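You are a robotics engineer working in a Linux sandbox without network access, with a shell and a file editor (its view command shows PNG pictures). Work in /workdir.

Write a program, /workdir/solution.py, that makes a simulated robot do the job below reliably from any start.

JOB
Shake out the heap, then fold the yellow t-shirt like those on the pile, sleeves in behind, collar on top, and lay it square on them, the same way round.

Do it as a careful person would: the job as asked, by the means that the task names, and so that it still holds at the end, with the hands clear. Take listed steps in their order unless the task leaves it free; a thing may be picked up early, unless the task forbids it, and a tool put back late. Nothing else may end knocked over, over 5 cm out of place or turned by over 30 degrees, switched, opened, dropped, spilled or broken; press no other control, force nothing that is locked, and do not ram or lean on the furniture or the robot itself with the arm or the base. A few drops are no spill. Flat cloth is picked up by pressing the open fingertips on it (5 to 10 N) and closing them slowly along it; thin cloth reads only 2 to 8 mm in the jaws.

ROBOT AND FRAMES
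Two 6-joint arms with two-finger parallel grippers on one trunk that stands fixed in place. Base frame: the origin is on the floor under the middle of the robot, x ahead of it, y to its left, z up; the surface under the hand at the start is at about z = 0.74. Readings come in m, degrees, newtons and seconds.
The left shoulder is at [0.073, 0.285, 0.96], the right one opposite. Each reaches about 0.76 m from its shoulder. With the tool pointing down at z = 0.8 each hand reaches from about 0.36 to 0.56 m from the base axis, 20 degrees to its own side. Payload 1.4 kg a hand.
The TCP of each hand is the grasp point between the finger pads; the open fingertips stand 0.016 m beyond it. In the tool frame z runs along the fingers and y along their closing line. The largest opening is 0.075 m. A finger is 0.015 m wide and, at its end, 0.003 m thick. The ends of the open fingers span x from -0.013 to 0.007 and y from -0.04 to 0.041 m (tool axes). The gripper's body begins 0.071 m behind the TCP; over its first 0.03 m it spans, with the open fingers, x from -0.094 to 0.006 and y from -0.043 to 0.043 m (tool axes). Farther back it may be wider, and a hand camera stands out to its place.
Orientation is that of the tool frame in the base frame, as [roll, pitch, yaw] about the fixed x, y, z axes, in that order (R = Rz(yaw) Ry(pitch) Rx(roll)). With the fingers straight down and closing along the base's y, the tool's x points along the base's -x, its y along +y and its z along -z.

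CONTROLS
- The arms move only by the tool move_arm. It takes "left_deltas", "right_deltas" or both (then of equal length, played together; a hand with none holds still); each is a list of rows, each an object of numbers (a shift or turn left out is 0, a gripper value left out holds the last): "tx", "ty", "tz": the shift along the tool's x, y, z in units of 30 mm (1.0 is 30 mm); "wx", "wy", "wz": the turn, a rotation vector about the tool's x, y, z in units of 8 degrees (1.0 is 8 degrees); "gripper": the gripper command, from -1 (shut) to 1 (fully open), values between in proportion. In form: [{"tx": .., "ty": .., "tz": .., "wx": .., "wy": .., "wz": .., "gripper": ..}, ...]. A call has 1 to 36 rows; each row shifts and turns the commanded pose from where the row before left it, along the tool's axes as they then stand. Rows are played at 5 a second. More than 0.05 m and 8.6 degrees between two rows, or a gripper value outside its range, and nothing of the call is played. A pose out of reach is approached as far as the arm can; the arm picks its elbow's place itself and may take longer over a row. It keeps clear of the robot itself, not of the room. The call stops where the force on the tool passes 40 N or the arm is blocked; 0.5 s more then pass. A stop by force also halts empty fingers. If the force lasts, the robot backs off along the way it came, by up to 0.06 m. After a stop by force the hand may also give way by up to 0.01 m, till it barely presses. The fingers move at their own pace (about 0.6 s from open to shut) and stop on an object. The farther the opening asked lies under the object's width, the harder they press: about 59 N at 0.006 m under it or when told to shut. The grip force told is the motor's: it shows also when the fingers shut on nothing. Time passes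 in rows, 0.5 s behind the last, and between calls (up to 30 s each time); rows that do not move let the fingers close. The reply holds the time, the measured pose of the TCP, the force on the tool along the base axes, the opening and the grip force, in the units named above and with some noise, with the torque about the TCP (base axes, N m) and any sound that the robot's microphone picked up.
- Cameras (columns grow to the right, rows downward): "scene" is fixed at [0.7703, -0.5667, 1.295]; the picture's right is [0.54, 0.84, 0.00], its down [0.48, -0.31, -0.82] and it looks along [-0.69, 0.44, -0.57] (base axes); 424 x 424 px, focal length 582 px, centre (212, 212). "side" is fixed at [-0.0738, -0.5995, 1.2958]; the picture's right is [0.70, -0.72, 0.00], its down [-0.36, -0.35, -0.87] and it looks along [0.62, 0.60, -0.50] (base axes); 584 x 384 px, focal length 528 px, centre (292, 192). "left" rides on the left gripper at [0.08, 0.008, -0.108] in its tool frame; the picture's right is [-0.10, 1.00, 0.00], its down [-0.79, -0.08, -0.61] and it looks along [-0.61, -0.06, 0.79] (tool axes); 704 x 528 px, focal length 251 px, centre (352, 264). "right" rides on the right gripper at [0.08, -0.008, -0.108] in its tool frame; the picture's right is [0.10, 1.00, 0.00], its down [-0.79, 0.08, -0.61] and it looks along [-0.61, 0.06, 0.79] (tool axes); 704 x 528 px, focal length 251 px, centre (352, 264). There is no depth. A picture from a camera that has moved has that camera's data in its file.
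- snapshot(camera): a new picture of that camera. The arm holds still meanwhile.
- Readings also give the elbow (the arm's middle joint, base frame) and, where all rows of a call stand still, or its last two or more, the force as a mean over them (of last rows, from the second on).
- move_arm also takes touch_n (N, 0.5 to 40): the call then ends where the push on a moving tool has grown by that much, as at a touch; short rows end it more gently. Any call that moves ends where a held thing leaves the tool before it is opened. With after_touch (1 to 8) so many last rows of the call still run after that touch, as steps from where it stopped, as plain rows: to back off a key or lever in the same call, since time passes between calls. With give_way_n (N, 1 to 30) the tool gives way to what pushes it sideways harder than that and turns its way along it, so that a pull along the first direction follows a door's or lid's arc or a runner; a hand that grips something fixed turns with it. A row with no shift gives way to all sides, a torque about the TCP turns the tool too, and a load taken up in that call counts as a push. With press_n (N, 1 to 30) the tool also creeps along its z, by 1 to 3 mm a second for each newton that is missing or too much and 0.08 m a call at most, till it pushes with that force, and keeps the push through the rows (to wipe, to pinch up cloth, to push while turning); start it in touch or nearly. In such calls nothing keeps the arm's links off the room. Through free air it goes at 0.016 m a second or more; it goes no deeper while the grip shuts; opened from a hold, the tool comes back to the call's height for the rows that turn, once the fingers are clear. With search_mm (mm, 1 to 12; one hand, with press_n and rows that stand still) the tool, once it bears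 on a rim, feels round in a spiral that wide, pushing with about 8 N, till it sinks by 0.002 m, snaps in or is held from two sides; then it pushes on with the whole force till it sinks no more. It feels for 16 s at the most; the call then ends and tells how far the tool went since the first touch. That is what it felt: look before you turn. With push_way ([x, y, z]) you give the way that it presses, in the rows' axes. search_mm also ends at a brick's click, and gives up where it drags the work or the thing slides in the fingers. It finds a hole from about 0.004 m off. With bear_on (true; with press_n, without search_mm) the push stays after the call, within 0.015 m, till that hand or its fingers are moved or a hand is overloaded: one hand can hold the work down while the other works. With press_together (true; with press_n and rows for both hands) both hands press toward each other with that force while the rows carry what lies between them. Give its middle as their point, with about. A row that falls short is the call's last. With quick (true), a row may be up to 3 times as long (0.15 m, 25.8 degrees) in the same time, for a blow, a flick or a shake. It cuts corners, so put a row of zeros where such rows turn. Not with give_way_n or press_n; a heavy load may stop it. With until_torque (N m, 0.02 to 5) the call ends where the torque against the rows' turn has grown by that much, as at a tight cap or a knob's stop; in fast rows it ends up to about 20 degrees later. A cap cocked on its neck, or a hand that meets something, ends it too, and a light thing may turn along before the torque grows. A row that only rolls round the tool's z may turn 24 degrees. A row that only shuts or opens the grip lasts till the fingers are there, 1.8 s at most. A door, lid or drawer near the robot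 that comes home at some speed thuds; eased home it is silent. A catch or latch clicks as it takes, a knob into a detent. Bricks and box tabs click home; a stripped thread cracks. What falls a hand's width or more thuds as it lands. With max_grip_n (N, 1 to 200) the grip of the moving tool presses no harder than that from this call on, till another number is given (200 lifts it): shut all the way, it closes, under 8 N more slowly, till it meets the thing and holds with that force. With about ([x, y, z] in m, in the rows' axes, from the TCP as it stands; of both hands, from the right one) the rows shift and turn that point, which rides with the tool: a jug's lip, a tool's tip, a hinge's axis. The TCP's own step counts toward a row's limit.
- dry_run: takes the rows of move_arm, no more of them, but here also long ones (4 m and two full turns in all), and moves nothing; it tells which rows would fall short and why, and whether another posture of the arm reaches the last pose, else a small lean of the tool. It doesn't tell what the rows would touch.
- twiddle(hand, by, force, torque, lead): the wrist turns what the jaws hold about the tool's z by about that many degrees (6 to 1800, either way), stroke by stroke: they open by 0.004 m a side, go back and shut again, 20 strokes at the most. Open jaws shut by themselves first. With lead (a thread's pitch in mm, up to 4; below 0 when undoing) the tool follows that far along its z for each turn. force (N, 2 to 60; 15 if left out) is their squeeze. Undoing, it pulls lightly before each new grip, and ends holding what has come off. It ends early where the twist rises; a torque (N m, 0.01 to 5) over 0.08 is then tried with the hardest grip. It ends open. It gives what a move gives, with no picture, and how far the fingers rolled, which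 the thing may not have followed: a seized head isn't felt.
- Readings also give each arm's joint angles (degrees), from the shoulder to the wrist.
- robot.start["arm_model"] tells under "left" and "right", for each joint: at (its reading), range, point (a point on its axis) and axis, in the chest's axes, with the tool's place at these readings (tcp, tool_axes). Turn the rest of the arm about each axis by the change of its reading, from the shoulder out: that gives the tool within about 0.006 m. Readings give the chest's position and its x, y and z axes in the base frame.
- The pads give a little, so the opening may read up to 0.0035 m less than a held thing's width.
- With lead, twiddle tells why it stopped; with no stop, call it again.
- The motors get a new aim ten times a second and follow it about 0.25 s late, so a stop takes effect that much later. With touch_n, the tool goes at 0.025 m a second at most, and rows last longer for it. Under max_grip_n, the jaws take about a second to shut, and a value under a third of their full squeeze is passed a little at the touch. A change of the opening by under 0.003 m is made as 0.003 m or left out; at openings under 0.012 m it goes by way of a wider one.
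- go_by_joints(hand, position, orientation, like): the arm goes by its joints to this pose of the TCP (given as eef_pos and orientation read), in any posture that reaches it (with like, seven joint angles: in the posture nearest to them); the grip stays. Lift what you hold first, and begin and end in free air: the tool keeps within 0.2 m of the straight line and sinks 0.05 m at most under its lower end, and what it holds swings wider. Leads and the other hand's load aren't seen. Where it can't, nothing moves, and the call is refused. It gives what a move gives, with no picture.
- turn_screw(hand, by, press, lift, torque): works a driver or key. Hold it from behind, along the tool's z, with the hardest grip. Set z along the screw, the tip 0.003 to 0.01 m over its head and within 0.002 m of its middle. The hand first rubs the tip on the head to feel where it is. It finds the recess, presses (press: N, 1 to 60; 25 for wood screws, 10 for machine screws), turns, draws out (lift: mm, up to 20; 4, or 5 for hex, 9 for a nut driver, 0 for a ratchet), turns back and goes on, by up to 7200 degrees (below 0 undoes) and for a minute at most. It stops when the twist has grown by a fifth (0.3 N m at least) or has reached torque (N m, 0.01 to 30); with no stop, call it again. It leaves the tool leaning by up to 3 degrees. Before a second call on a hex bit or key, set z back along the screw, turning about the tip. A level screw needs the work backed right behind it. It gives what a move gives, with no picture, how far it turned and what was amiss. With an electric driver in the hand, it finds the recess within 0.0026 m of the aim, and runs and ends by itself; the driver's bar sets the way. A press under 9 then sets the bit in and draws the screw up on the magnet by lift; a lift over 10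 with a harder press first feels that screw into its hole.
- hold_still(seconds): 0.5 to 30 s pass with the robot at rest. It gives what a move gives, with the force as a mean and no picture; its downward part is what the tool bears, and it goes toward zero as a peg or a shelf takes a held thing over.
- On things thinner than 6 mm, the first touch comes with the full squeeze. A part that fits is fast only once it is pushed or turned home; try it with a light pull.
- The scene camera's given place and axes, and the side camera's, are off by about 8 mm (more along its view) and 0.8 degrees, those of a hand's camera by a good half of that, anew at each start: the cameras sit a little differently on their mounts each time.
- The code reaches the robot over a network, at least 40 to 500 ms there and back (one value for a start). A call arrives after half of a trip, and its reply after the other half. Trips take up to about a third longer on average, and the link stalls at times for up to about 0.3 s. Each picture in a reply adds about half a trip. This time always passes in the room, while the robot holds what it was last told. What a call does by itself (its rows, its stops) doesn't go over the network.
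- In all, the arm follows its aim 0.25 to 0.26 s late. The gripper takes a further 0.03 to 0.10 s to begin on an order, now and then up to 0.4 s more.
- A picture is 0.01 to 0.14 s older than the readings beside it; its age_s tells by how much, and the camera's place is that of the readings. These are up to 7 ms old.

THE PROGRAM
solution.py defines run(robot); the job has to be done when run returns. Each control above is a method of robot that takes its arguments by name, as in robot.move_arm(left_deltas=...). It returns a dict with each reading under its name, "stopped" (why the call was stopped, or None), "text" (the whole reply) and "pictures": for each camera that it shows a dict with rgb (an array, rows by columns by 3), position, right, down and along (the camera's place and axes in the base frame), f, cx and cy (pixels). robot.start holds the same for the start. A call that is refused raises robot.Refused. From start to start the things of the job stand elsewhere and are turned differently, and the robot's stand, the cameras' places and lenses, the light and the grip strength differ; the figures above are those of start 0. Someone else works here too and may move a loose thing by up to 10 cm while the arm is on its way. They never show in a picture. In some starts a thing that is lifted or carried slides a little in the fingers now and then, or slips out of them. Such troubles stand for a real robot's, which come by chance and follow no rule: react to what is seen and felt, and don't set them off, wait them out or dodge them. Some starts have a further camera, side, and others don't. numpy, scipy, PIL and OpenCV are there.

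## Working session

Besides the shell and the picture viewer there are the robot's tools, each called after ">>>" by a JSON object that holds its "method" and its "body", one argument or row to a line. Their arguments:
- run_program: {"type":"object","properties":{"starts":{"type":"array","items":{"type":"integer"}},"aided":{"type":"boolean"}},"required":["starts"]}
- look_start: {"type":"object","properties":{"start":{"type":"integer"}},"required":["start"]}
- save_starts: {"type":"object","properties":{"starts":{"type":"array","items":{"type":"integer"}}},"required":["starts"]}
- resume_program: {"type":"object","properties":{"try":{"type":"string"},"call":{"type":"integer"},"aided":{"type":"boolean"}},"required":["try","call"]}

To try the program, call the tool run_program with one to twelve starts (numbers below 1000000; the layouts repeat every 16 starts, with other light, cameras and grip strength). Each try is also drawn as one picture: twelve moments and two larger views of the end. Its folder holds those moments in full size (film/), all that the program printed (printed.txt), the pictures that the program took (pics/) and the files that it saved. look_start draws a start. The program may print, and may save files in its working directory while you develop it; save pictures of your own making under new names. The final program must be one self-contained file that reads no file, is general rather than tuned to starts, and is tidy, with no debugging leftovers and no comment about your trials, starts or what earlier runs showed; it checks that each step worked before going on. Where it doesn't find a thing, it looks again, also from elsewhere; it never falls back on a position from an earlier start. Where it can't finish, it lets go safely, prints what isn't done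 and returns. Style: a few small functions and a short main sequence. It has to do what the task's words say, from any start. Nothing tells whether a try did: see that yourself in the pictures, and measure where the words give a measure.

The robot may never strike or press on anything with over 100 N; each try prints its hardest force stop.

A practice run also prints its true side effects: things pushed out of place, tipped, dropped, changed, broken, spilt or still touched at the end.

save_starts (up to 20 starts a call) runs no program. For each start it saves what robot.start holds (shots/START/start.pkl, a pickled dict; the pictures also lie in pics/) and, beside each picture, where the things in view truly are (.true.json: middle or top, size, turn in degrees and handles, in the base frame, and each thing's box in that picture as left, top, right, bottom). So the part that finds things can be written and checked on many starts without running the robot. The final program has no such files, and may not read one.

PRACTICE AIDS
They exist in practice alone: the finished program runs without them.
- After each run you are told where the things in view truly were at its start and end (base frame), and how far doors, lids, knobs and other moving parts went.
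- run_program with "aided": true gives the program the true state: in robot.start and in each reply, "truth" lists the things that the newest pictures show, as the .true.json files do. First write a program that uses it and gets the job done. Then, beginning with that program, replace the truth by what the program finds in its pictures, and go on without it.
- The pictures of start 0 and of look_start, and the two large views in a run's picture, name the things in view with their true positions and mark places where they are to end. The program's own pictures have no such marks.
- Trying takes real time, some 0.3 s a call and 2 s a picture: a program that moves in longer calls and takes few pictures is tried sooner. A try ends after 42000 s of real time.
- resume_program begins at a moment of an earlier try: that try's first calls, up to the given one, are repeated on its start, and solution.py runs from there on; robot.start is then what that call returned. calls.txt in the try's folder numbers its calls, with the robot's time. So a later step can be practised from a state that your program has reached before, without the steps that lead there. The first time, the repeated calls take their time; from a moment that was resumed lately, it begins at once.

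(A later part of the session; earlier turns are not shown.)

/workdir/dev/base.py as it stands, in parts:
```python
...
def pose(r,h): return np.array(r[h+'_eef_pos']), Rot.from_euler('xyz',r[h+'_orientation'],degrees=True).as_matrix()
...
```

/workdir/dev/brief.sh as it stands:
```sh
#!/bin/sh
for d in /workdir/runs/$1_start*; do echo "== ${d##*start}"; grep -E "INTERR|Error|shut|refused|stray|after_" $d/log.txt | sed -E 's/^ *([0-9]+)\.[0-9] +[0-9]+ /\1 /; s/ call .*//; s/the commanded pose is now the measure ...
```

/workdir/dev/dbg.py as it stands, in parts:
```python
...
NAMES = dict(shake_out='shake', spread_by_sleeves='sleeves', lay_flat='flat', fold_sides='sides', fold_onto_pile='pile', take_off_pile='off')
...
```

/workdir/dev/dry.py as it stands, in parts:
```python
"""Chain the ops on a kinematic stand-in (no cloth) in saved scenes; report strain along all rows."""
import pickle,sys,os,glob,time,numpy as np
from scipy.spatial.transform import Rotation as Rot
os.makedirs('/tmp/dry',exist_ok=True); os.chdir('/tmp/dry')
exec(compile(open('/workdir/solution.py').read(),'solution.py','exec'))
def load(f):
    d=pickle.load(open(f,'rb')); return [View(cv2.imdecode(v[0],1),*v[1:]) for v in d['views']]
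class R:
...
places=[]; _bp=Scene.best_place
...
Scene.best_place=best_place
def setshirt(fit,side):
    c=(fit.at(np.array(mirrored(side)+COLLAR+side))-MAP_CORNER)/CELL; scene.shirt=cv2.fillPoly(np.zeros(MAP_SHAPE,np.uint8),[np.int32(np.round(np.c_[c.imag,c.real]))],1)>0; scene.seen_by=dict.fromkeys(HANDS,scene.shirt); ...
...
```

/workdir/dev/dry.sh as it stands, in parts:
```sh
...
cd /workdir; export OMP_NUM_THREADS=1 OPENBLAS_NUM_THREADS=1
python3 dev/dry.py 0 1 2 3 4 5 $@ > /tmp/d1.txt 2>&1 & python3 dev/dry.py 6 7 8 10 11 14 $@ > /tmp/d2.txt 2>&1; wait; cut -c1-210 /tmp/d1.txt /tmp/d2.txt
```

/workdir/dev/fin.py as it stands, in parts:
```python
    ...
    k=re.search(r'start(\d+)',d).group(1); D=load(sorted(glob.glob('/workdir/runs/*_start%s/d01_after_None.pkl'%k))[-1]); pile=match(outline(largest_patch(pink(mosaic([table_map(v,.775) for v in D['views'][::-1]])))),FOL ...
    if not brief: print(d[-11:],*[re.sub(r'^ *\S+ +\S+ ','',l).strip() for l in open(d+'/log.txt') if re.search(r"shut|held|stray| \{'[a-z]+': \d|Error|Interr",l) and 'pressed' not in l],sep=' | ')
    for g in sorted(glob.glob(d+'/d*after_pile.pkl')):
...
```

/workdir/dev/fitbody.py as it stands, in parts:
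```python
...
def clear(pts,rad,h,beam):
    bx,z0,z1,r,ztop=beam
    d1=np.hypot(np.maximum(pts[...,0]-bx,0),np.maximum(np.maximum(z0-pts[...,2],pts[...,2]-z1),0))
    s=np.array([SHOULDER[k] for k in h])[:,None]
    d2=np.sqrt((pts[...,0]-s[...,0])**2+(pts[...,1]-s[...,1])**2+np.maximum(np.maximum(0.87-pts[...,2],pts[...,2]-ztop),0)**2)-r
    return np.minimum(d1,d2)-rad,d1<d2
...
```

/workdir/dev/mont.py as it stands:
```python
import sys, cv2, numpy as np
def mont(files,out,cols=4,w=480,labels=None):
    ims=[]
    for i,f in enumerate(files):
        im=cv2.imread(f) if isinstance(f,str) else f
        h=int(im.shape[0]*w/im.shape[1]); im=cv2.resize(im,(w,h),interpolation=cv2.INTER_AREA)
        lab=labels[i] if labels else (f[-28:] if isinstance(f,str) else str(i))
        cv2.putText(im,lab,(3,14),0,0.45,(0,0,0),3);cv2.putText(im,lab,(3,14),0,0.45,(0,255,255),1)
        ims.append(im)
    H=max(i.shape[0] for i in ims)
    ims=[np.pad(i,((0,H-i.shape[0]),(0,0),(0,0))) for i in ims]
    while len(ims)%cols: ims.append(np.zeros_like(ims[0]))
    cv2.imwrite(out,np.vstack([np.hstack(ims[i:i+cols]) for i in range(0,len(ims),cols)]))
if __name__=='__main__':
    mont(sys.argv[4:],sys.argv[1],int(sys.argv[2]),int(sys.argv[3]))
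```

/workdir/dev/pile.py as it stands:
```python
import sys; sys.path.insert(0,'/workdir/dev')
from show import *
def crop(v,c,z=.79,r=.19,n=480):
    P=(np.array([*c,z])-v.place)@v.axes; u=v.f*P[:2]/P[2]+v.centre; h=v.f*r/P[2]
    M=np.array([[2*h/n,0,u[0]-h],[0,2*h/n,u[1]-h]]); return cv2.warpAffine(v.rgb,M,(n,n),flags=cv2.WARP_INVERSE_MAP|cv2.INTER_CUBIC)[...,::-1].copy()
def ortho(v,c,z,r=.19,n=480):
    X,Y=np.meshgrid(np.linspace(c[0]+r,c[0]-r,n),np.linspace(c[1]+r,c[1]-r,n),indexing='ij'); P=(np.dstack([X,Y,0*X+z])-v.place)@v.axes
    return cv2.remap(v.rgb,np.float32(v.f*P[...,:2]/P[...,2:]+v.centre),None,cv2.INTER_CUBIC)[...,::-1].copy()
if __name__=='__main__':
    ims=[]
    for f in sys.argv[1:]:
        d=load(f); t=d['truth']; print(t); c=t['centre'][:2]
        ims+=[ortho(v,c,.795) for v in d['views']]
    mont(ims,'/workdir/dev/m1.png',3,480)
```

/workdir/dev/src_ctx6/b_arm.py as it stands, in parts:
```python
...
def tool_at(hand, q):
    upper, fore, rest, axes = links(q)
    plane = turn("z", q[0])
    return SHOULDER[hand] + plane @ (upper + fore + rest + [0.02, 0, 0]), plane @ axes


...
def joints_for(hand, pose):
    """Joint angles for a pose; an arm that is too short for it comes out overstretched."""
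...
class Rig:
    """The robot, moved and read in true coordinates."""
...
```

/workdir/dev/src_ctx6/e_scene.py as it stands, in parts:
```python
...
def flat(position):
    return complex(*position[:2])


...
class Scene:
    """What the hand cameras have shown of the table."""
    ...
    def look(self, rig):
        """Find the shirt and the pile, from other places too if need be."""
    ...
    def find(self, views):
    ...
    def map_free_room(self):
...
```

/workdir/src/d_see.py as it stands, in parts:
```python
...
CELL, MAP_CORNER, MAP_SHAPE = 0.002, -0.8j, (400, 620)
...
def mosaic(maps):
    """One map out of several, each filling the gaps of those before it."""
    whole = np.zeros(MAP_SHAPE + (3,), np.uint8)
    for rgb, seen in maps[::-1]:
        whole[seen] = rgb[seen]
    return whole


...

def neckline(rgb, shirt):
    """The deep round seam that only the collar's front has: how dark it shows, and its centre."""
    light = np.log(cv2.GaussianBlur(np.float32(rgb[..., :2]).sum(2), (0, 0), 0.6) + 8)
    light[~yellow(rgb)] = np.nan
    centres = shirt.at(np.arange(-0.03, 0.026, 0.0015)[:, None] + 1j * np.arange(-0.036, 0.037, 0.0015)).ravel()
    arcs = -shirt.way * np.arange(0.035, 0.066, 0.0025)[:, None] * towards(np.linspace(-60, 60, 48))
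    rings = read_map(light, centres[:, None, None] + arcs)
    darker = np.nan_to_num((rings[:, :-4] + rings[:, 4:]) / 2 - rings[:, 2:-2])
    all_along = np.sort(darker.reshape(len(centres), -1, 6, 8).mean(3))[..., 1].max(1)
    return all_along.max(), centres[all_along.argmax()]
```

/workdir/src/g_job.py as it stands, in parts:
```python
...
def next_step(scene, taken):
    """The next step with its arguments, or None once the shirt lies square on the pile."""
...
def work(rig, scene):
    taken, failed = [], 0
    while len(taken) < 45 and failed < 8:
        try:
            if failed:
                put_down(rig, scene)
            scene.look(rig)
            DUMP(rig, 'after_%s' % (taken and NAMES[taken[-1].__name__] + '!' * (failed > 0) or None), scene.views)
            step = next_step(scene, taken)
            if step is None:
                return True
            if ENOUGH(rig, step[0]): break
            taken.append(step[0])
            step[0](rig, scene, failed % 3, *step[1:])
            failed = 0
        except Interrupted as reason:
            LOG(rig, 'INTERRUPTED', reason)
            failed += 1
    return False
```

View /workdir/dev/m1.png

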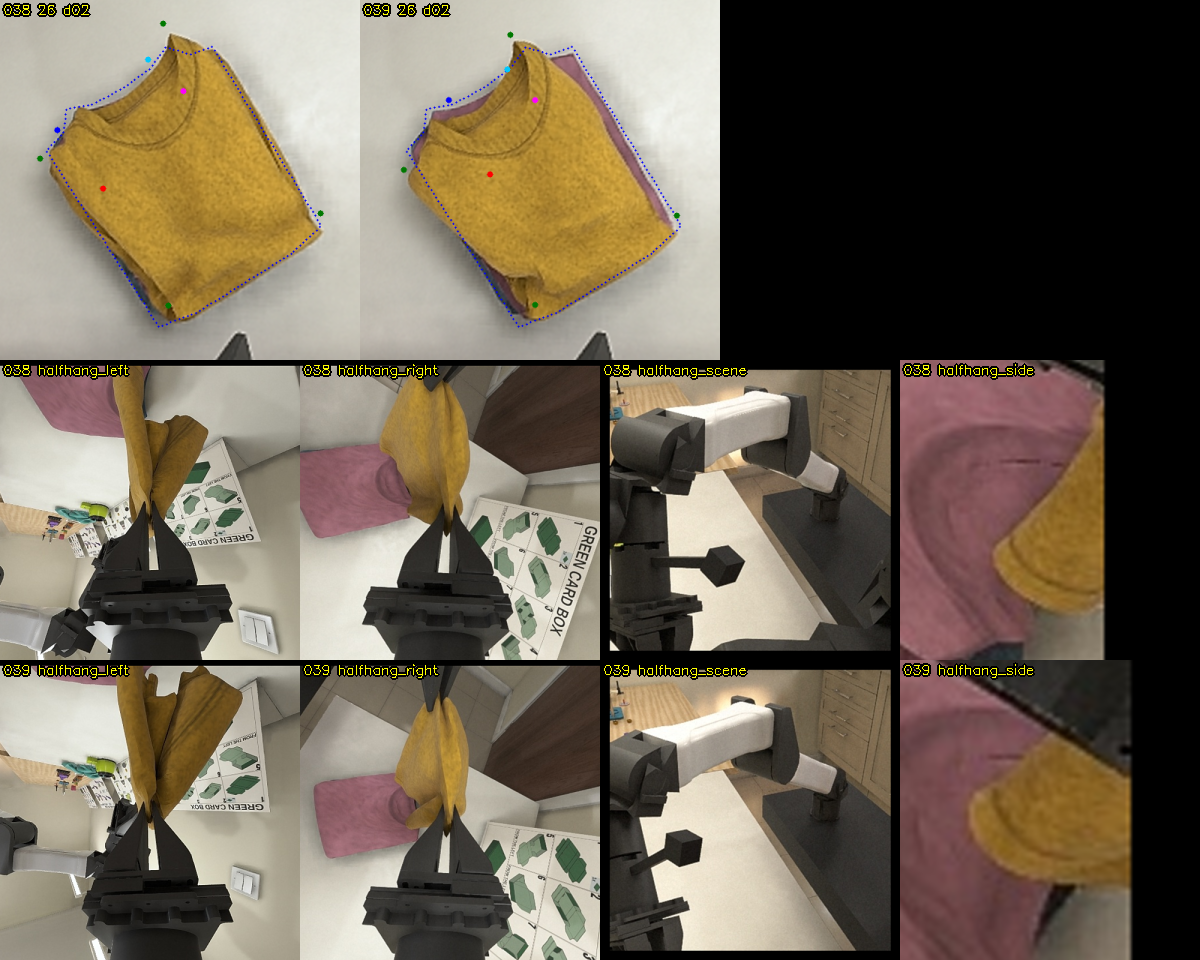

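```bash
cd /workdir
python3 dev/show.py dev/m1.png 7 275 $(ls runs/025_start{17,19,20,21,22,23,24,25}/d*after_shake.pkl); for k in 17 19 20 21 22 23 24 25; do echo "== $k"; grep -E "after_|area|neckline|shut|INTERR" runs/025_start$k/log.txt | sed -E 's/^ *\S+ +\S+ //; s/ call .*//; s/strip \S+ \S+ //; s/\(.left., /L/; s/\(.right., /R/; s/shut \[//; s/\)\]//; s/\), / /; s/([LR])0\.00([0-9])/\1\2./g; s/_after_/>/; s/INTERRUPTED/!!/; s/neckline/n/; s/area //' | cut -c1-60 | tr '\n' '|' | cut -c1-900; echo; done
```

```text
== 17
d01>None|R2.9|L1.3|!! the cloth is not in the fingers|d03>shake!|0.037 hem 0.59 170 top 0.78 13|n [0.013 0.013 0.013]|R3.3|L3.3|R4.|d06>shake|0.070 hem 0.67 -158 top 0.91 49|n [0.084 0.083 0.069]|!! out of reach|d07>sleeves!|0.070 hem 0.66 -157 top 0.90 49|n [0.086 0.082 0.076]|!! out of reach|d08>sleeves!|0.070 hem 0.67 -158 top 0.91 49|n [0.088 0.077 0.072]|!! out of reach|d09>sleeves!|0.070 hem 0.67 -157 top 0.91 49|n [0.086 0.082 0.071]|R3.5|L3.5|R4.4|d12>shake|0.067 hem 0.56 -175 top 0.81 31|n [0.086 0.082 0.073]|L4.4 R2.9|d13>sleeves|0.088 hem 0.86 176 top 0.77 -22|L4.4 R4.2|d15>flat|0.101 hem 0.54 -171 top 0.69 -19|

== 19
d01>None|R4.8|L3.4|R4.2|d04>shake|0.073 hem 0.65 -176 top 0.99 -24|n [0.071 0.059 0.053]|L2.4 R3.9|d05>sleeves|0.085 hem 0.75 -160 top 0.70 -7|L2. R2.7|d07>flat|0.115 hem 0.61 -146 top 0.72 1|n [0.061 0.044 0.061]|L2.9 R3.8|d09>sides|0.064 hem 0.34 178 top 0.43 87|n [0.068 0.041 0.039]|R3.6|L2.7|R0.7|!! the cloth is not in the fingers|d12>shake!|0.023 hem 0.36 157 top 0.43 6|R4.2|L3.8|R2.5|d15>shake|0.073 hem 0.72 172 top 0.67 -34|L3.6 R3.6|d17>flat|0.093 hem 0.63 179 top 0.81 -26|n [0.02  0.01  0.011]|

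== 20
d01>None|R6.|L4.|R3.|d04>shake|0.066 hem 0.55 -174 top 0.75 -22|R3.9|L3.7|R5.3|d07>shake|0.066 hem 0.56 -168 top 0.78 -17|n [0.124 0.074 0.071]|L3.2 R4.4|d08>sleeves|0.075 hem 0.82 -157 top 0.74 -1|L3.9 R3.|d10>flat|0.103 hem 0.65 -155 top 0.82 -2|n [0.054 0.052 0.052]|L1.8 R4.|d12>sides|0.063 hem 0.54 -103 top 0.60 94|n [0.058 0.058 0.074]|L3.7 R3.9|d14>pile|

== 21
d01>None|R4.6|L3.|R4.2|d04>shake|0.074 hem 0.53 -176 top 0.70 -32|R4.2|L4.2|R2.3|d07>shake|0.072 hem 0.56 178 top 0.81 -31|n [0.062 0.065 0.059]|L4.6 R4.2|d08>sleeves|0.072 hem 0.75 -165 top 0.70 40|L4.6 R2.3|d10>flat|0.122 hem 0.58 -156 top 0.90 -4|n [0.065 0.063 0.066]|L2.7 R3.8|d12>sides|0.074 hem 0.44 -172 top 0.46 38|n [0.053 0.057 0.052]|L4.2 R4.6|d14>pile|

== 22
d01>None|R2.4|L4.6|R3.2|d04>shake|0.080 hem 0.88 -163 top 0.69 41|L3.8 R3.5|d06>flat|0.116 hem 0.57 -159 top 0.68 -2|n [0.074 0.056 0.056]|L3.2 R3.8|d08>sides|0.066 hem 0.46 -101 top 0.67 99|n [0.068 0.045 0.038]|L4.6 R5.9|d10>pile|L3.2|d11>off|0.021 hem 0.40 167 top 0.46 -42|R3.2|L2.4|R3.|d14>shake|0.068 hem 0.62 -149 top 0.94 59|n [0.059 0.049 0.039]|!! out of reach|d15>sleeves!|0.068 hem 0.62 -148 top 0.93 59|n [0.062 0.053 0.038]|!! out of reach|d16>sleeves!|0.068 hem 0.62 -148 top 0.93 59|n [0.072 0.058 0.045]|!! out of reach|d17>sleeves!|0.068 hem 0.62 -149 top 0.94 59|n [0.071 0.046 0.04 ]|

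== 23
d01>None|R3.7|L3.9|R1.9|d04>shake|0.063 hem 0.57 -127 top 0.78 53|R2.6|L4.3|R2.7|d07>shake|0.063 hem 0.72 -158 top 0.84 46|n [0.028 0.03  0.027]|R2.|L1.9|R2.7|d10>shake|0.052 hem 0.45 143 top 0.53 -62|R3.2|!! right hand out of reach, approached as far as the arm can|d11>shake!|0.030 hem 0.46 174 top 0.52 -33|R4.8|L4.8|R0.7|!! the cloth is not in the fingers|d14>shake!|0.023 hem 0.40 -125 top 0.45 19|

== 24
d01>None|R2.7|L3.2|R4.4|d04>shake|0.070 hem 0.65 -111 top 0.81 -27|n [0.026 0.055 0.038]|R3.9|L3.6|R0.0|!! the cloth is not in the fingers|d07>shake!|0.029 hem 0.46 -137 top 0.55 12|R4.3|L3.7|R4.3|d10>shake|0.062 hem 0.59 -154 top 0.76 55|R3.6|L3.6|R3.2|d13>shake|0.068 hem 0.62 -151 top 0.89 60|n [0.026 0.011 0.013]|

== 25
d01>None|R3.6|L2.5|R3.9|d04>shake|0.054 hem 0.60 151 top 0.54 -56|R4.8|L2.8|R3.9|d07>shake|0.050 hem 0.64 -132 top 0.62 75|R5.|L2.5|R3.1|d10>shake|0.092 hem 0.61 -160 top 0.94 49|n [0.024 0.02  0.028]|R3.4|L2.|R3.9|d13>shake|0.058 hem 0.72 -130 top 0.67 -63|L1.7 R3.4|d15>flat|0.113 hem 0.54 -156 top 0.60 -5|n [0.06  0.082 0.095]|L1.7 R3.1|d17>sides|0.074 hem 0.39 -158 top 0.46 98|n [0.041 0.068 0.06 ]|L3.9 R3.1|d19>pile|
```

View /workdir/dev/m1.png

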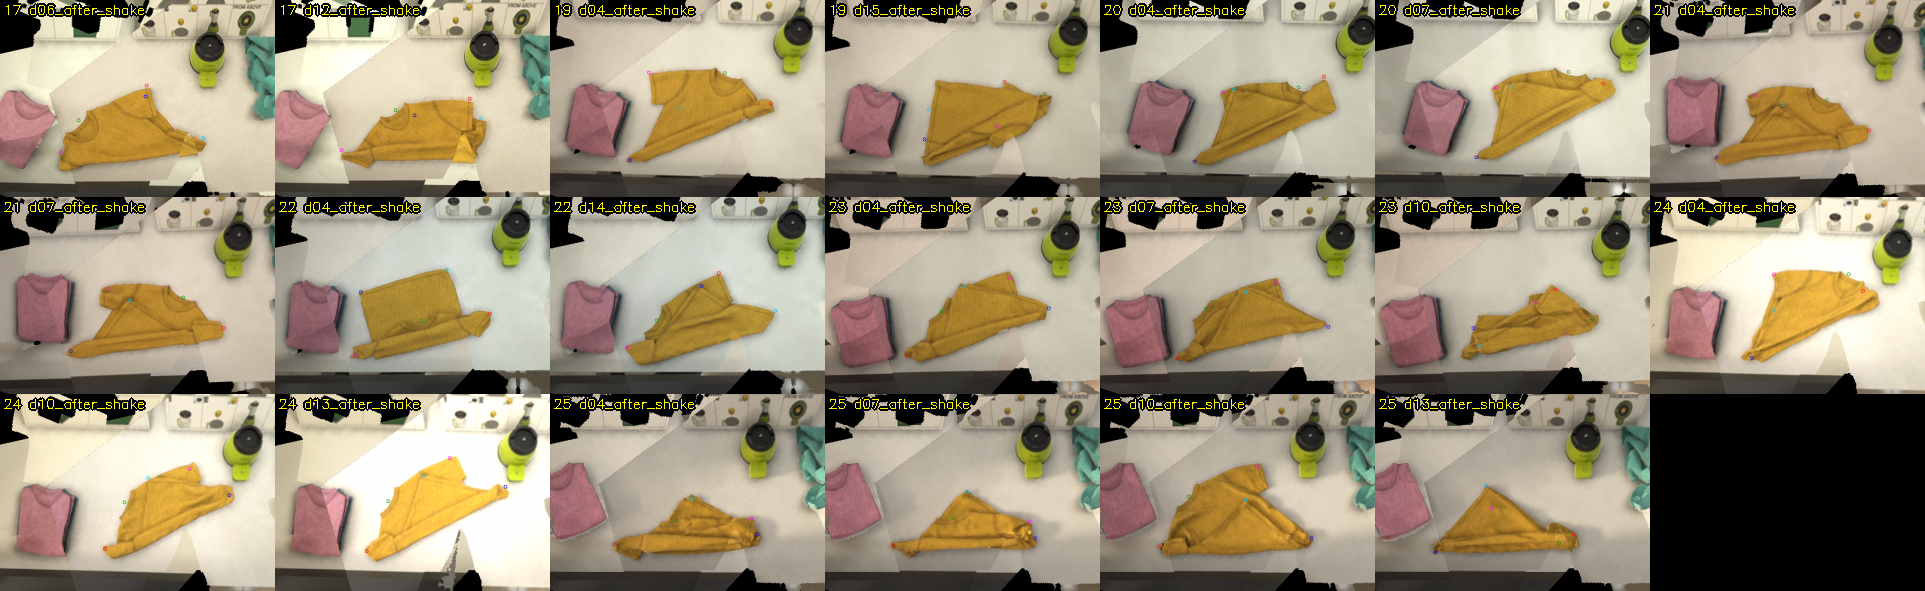

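```bash
cd /workdir && python3 - <<'E'
s=open('dev/dry.py').read()
s=s[:s.index('def setshirt')].replace("os.makedirs('/tmp/dry'","FILES=[os.path.abspath(a) for a in sys.argv[1:] if a[0]!='-']; os.makedirs('/tmp/dry'")+'''
IM=[];LABS=[]; NOTES=[]
def trailing_end(rig,scene,hand,way): return flat(rig.pose['right' if hand=='left' else 'left'])+way*.25
_pinch=pinch
def pinch(rig,scene,pl,*a,**k):
    for h,p in pl.items():
        c=(p-MAP_CORNER)/CELL
        if robot.n<3: cv2.circle(IM[-1],(int(c.imag),int(c.real)),4,(255,0,0) if h=='left' else (0,0,255),-1)
    return _pinch(rig,scene,pl,*a,**k)
def LOG(rig,*a):
    if a[0] in ('neckline',) or str(a[0])[:4]=='area' or (a[0]=='strained' and not a[1]): NOTES.append(' '.join(map(str,a[:-1] if a[0]=='strained' else a)))
for f in FILES:
    robot=R(pickle.load(open('/workdir/shots/0/start.pkl','rb'))); rig=RIG[0]=Rig(robot); scene=Scene(); IM.append(None)
    k=re.search(r'start(\\d+)',f).group(1)
    for g in [sorted(glob.glob('/workdir/runs/*_start%s/d01_after_None.pkl'%k))[-1],f]: scene.find(load(g)); scene.map_free_room()
    scene.find=lambda v:True; scene.map_free_room=lambda:None; scene.look(rig); robot.worst=(0,); robot.n=0; NOTES.clear(); IM[-1]=mosaic(scene.maps)[...,::-1].copy(); e=''; n=len(places)
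    last=[v for k2,v in globals().items() if k2 in NAMES and 'after_'+NAMES[k2] in f]
    step=next_step(scene,last); name=step and NAMES[step[0].__name__]
    try: step and (name!='shake' or '-s' in sys.argv) and '-n' not in sys.argv and step[0](rig,scene,0,*step[1:])
    except Interrupted as x: e=repr(x)
    LABS.append(f.split('start')[-1][:6]+' '+str(name)+(' %d'%step[-1] if name in('shake','sleeves') else '')); print(f[14:17],LABS[-1],*NOTES,'cost %.3f'%places[-1].share**.5 if len(places)>n else '',robot.worst if robot.worst[0]>(.0125 if 'trunk' in str(robot.worst) else .006) else '',e)
sys.path.insert(0,'/workdir/dev'); from mont import mont
mont([i[60:370,80:500][::-1,::-1].copy() for i in IM],'/workdir/dev/m1.png',7,275,LABS)
'''
open('dev/dry2.py','w').write(s.replace('Chain the ops','dry2.py DUMPS [-s also shake_out] [-n only choose]: the chosen step'))
E
python3 dev/dry2.py runs/025_start17/d06* runs/025_start22/d14*
```

```text
025 17/d06 sleeves -1 area 0.070 strip 0.35 -62 hem 0.67 -158 top 0.91 49 neckline [0.084 0.083 0.069] strained False [0.18 +0.024j 0.424-0.254j] 0.728 262 3.0 cost 0.005 (0.016, 'trunk0-6', 'call', 3, [0.18, 0.02, 0.72, -16.54, -13.69, 38.17], [0.43, -0.25, 0.72, 0.37, -0.0, 0.0]) 
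025 22/d14 sleeves -1 area 0.068 strip 0.36 -58 hem 0.62 -149 top 0.94 59 neckline [0.059 0.049 0.039] strained False [0.19 -0.088j 0.462-0.32j ] 0.728 262 2.5 cost 0.003 (0.013, 'trunk0-6', 'call', 3, [0.19, -0.09, 0.72, -17.63, -12.35, 32.29], [0.46, -0.32, 0.72, 0.12, -0.02, -0.15]) 
```

```bash
cd /workdir && cat > dev/tips2.py <<'E'
"""tips2.py RUN.. [-t=mm]: trailing-end pinches thinner than t"""
import sys; sys.path.insert(0,'/workdir/dev')
from pile import *
import re
ims=[];labs=[]; opt=dict(a[1:].split('=') for a in sys.argv[1:] if a[0]=='-'); W=[]
for d in sum((sorted(glob.glob('/workdir/runs/%s*'%d)) for d in sys.argv[1:] if d[0]!='-'),[]):
    f=None
    for l in open(d+'/log.txt'):
        m=re.search(r'(d\d+_\S+) call',l)
        if m: f=m.group(1)
        if 'pressed' in l: P=eval(l.split('pressed')[1])
        if 'shut' in l and (f.endswith('tip') or 'a' in opt):
            for h,w in eval(l.split('shut')[1]):
                W.append(w)
                if w>float(opt.get('t',2.1))/1e3: continue
                D=load(d+'/'+f+'.pkl'); p=P[h][2]; v=D['views'][0 if h=='right' or f.endswith('tip') else 1]; im=ortho(v,p[:2],.743,.1,400); cv2.circle(im,(200,200),4,(255,0,0),-1); a=tool_at(h,joints_for(h,np.array(p)))[1][:,1]*30
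                cv2.line(im,(int(200-a[1]),int(200-a[0])),(int(200+a[1]),int(200+a[0])),(255,0,0),1); ims.append(im); labs.append('%s %s %s %.1f'%(d.split('start')[-1],f[:3],h[0],w*1e3)); print(labs[-1],P[h][:2],np.round(p,2),'cam',v.place.round(2))
print(len(W)); mont(ims,'/workdir/dev/m1.png',min(len(ims),8),235,labs)
E
python3 dev/tips2.py 025
```

```text
17 d02 l 1.3 (18.3, 5.6) [ 0.3  -0.15  0.74  5.39 -0.   -0.  ] cam [0.2  0.05 1.11]
19 d11 r 0.7 (9.5, 10.0) [ 0.28 -0.24  0.74 -7.99 -0.09  0.7 ] cam [ 0.17 -0.34  1.1 ]
23 d03 r 1.9 (7.8, 10.2) [ 0.32 -0.22  0.74  0.    0.    0.  ] cam [ 0.17 -0.35  1.1 ]
23 d08 l 1.9 (6.3, 2.1) [ 0.3  -0.16  0.74  8.83 -0.   -0.  ] cam [ 0.2 -0.   1.1]
23 d13 r 0.7 (7.9, 10.7) [ 0.34 -0.23  0.74  0.    0.   -0.  ] cam [ 0.17 -0.34  1.1 ]
24 d06 r 0.0 (9.1, 11.4) [ 0.36 -0.28  0.74  0.    0.    0.  ] cam [ 0.17 -0.34  1.1 ]
25 d11 l 2.0 (10.6, 6.3) [ 0.31 -0.09  0.74  0.    0.    0.  ] cam [0.19 0.05 1.1 ]
59
```

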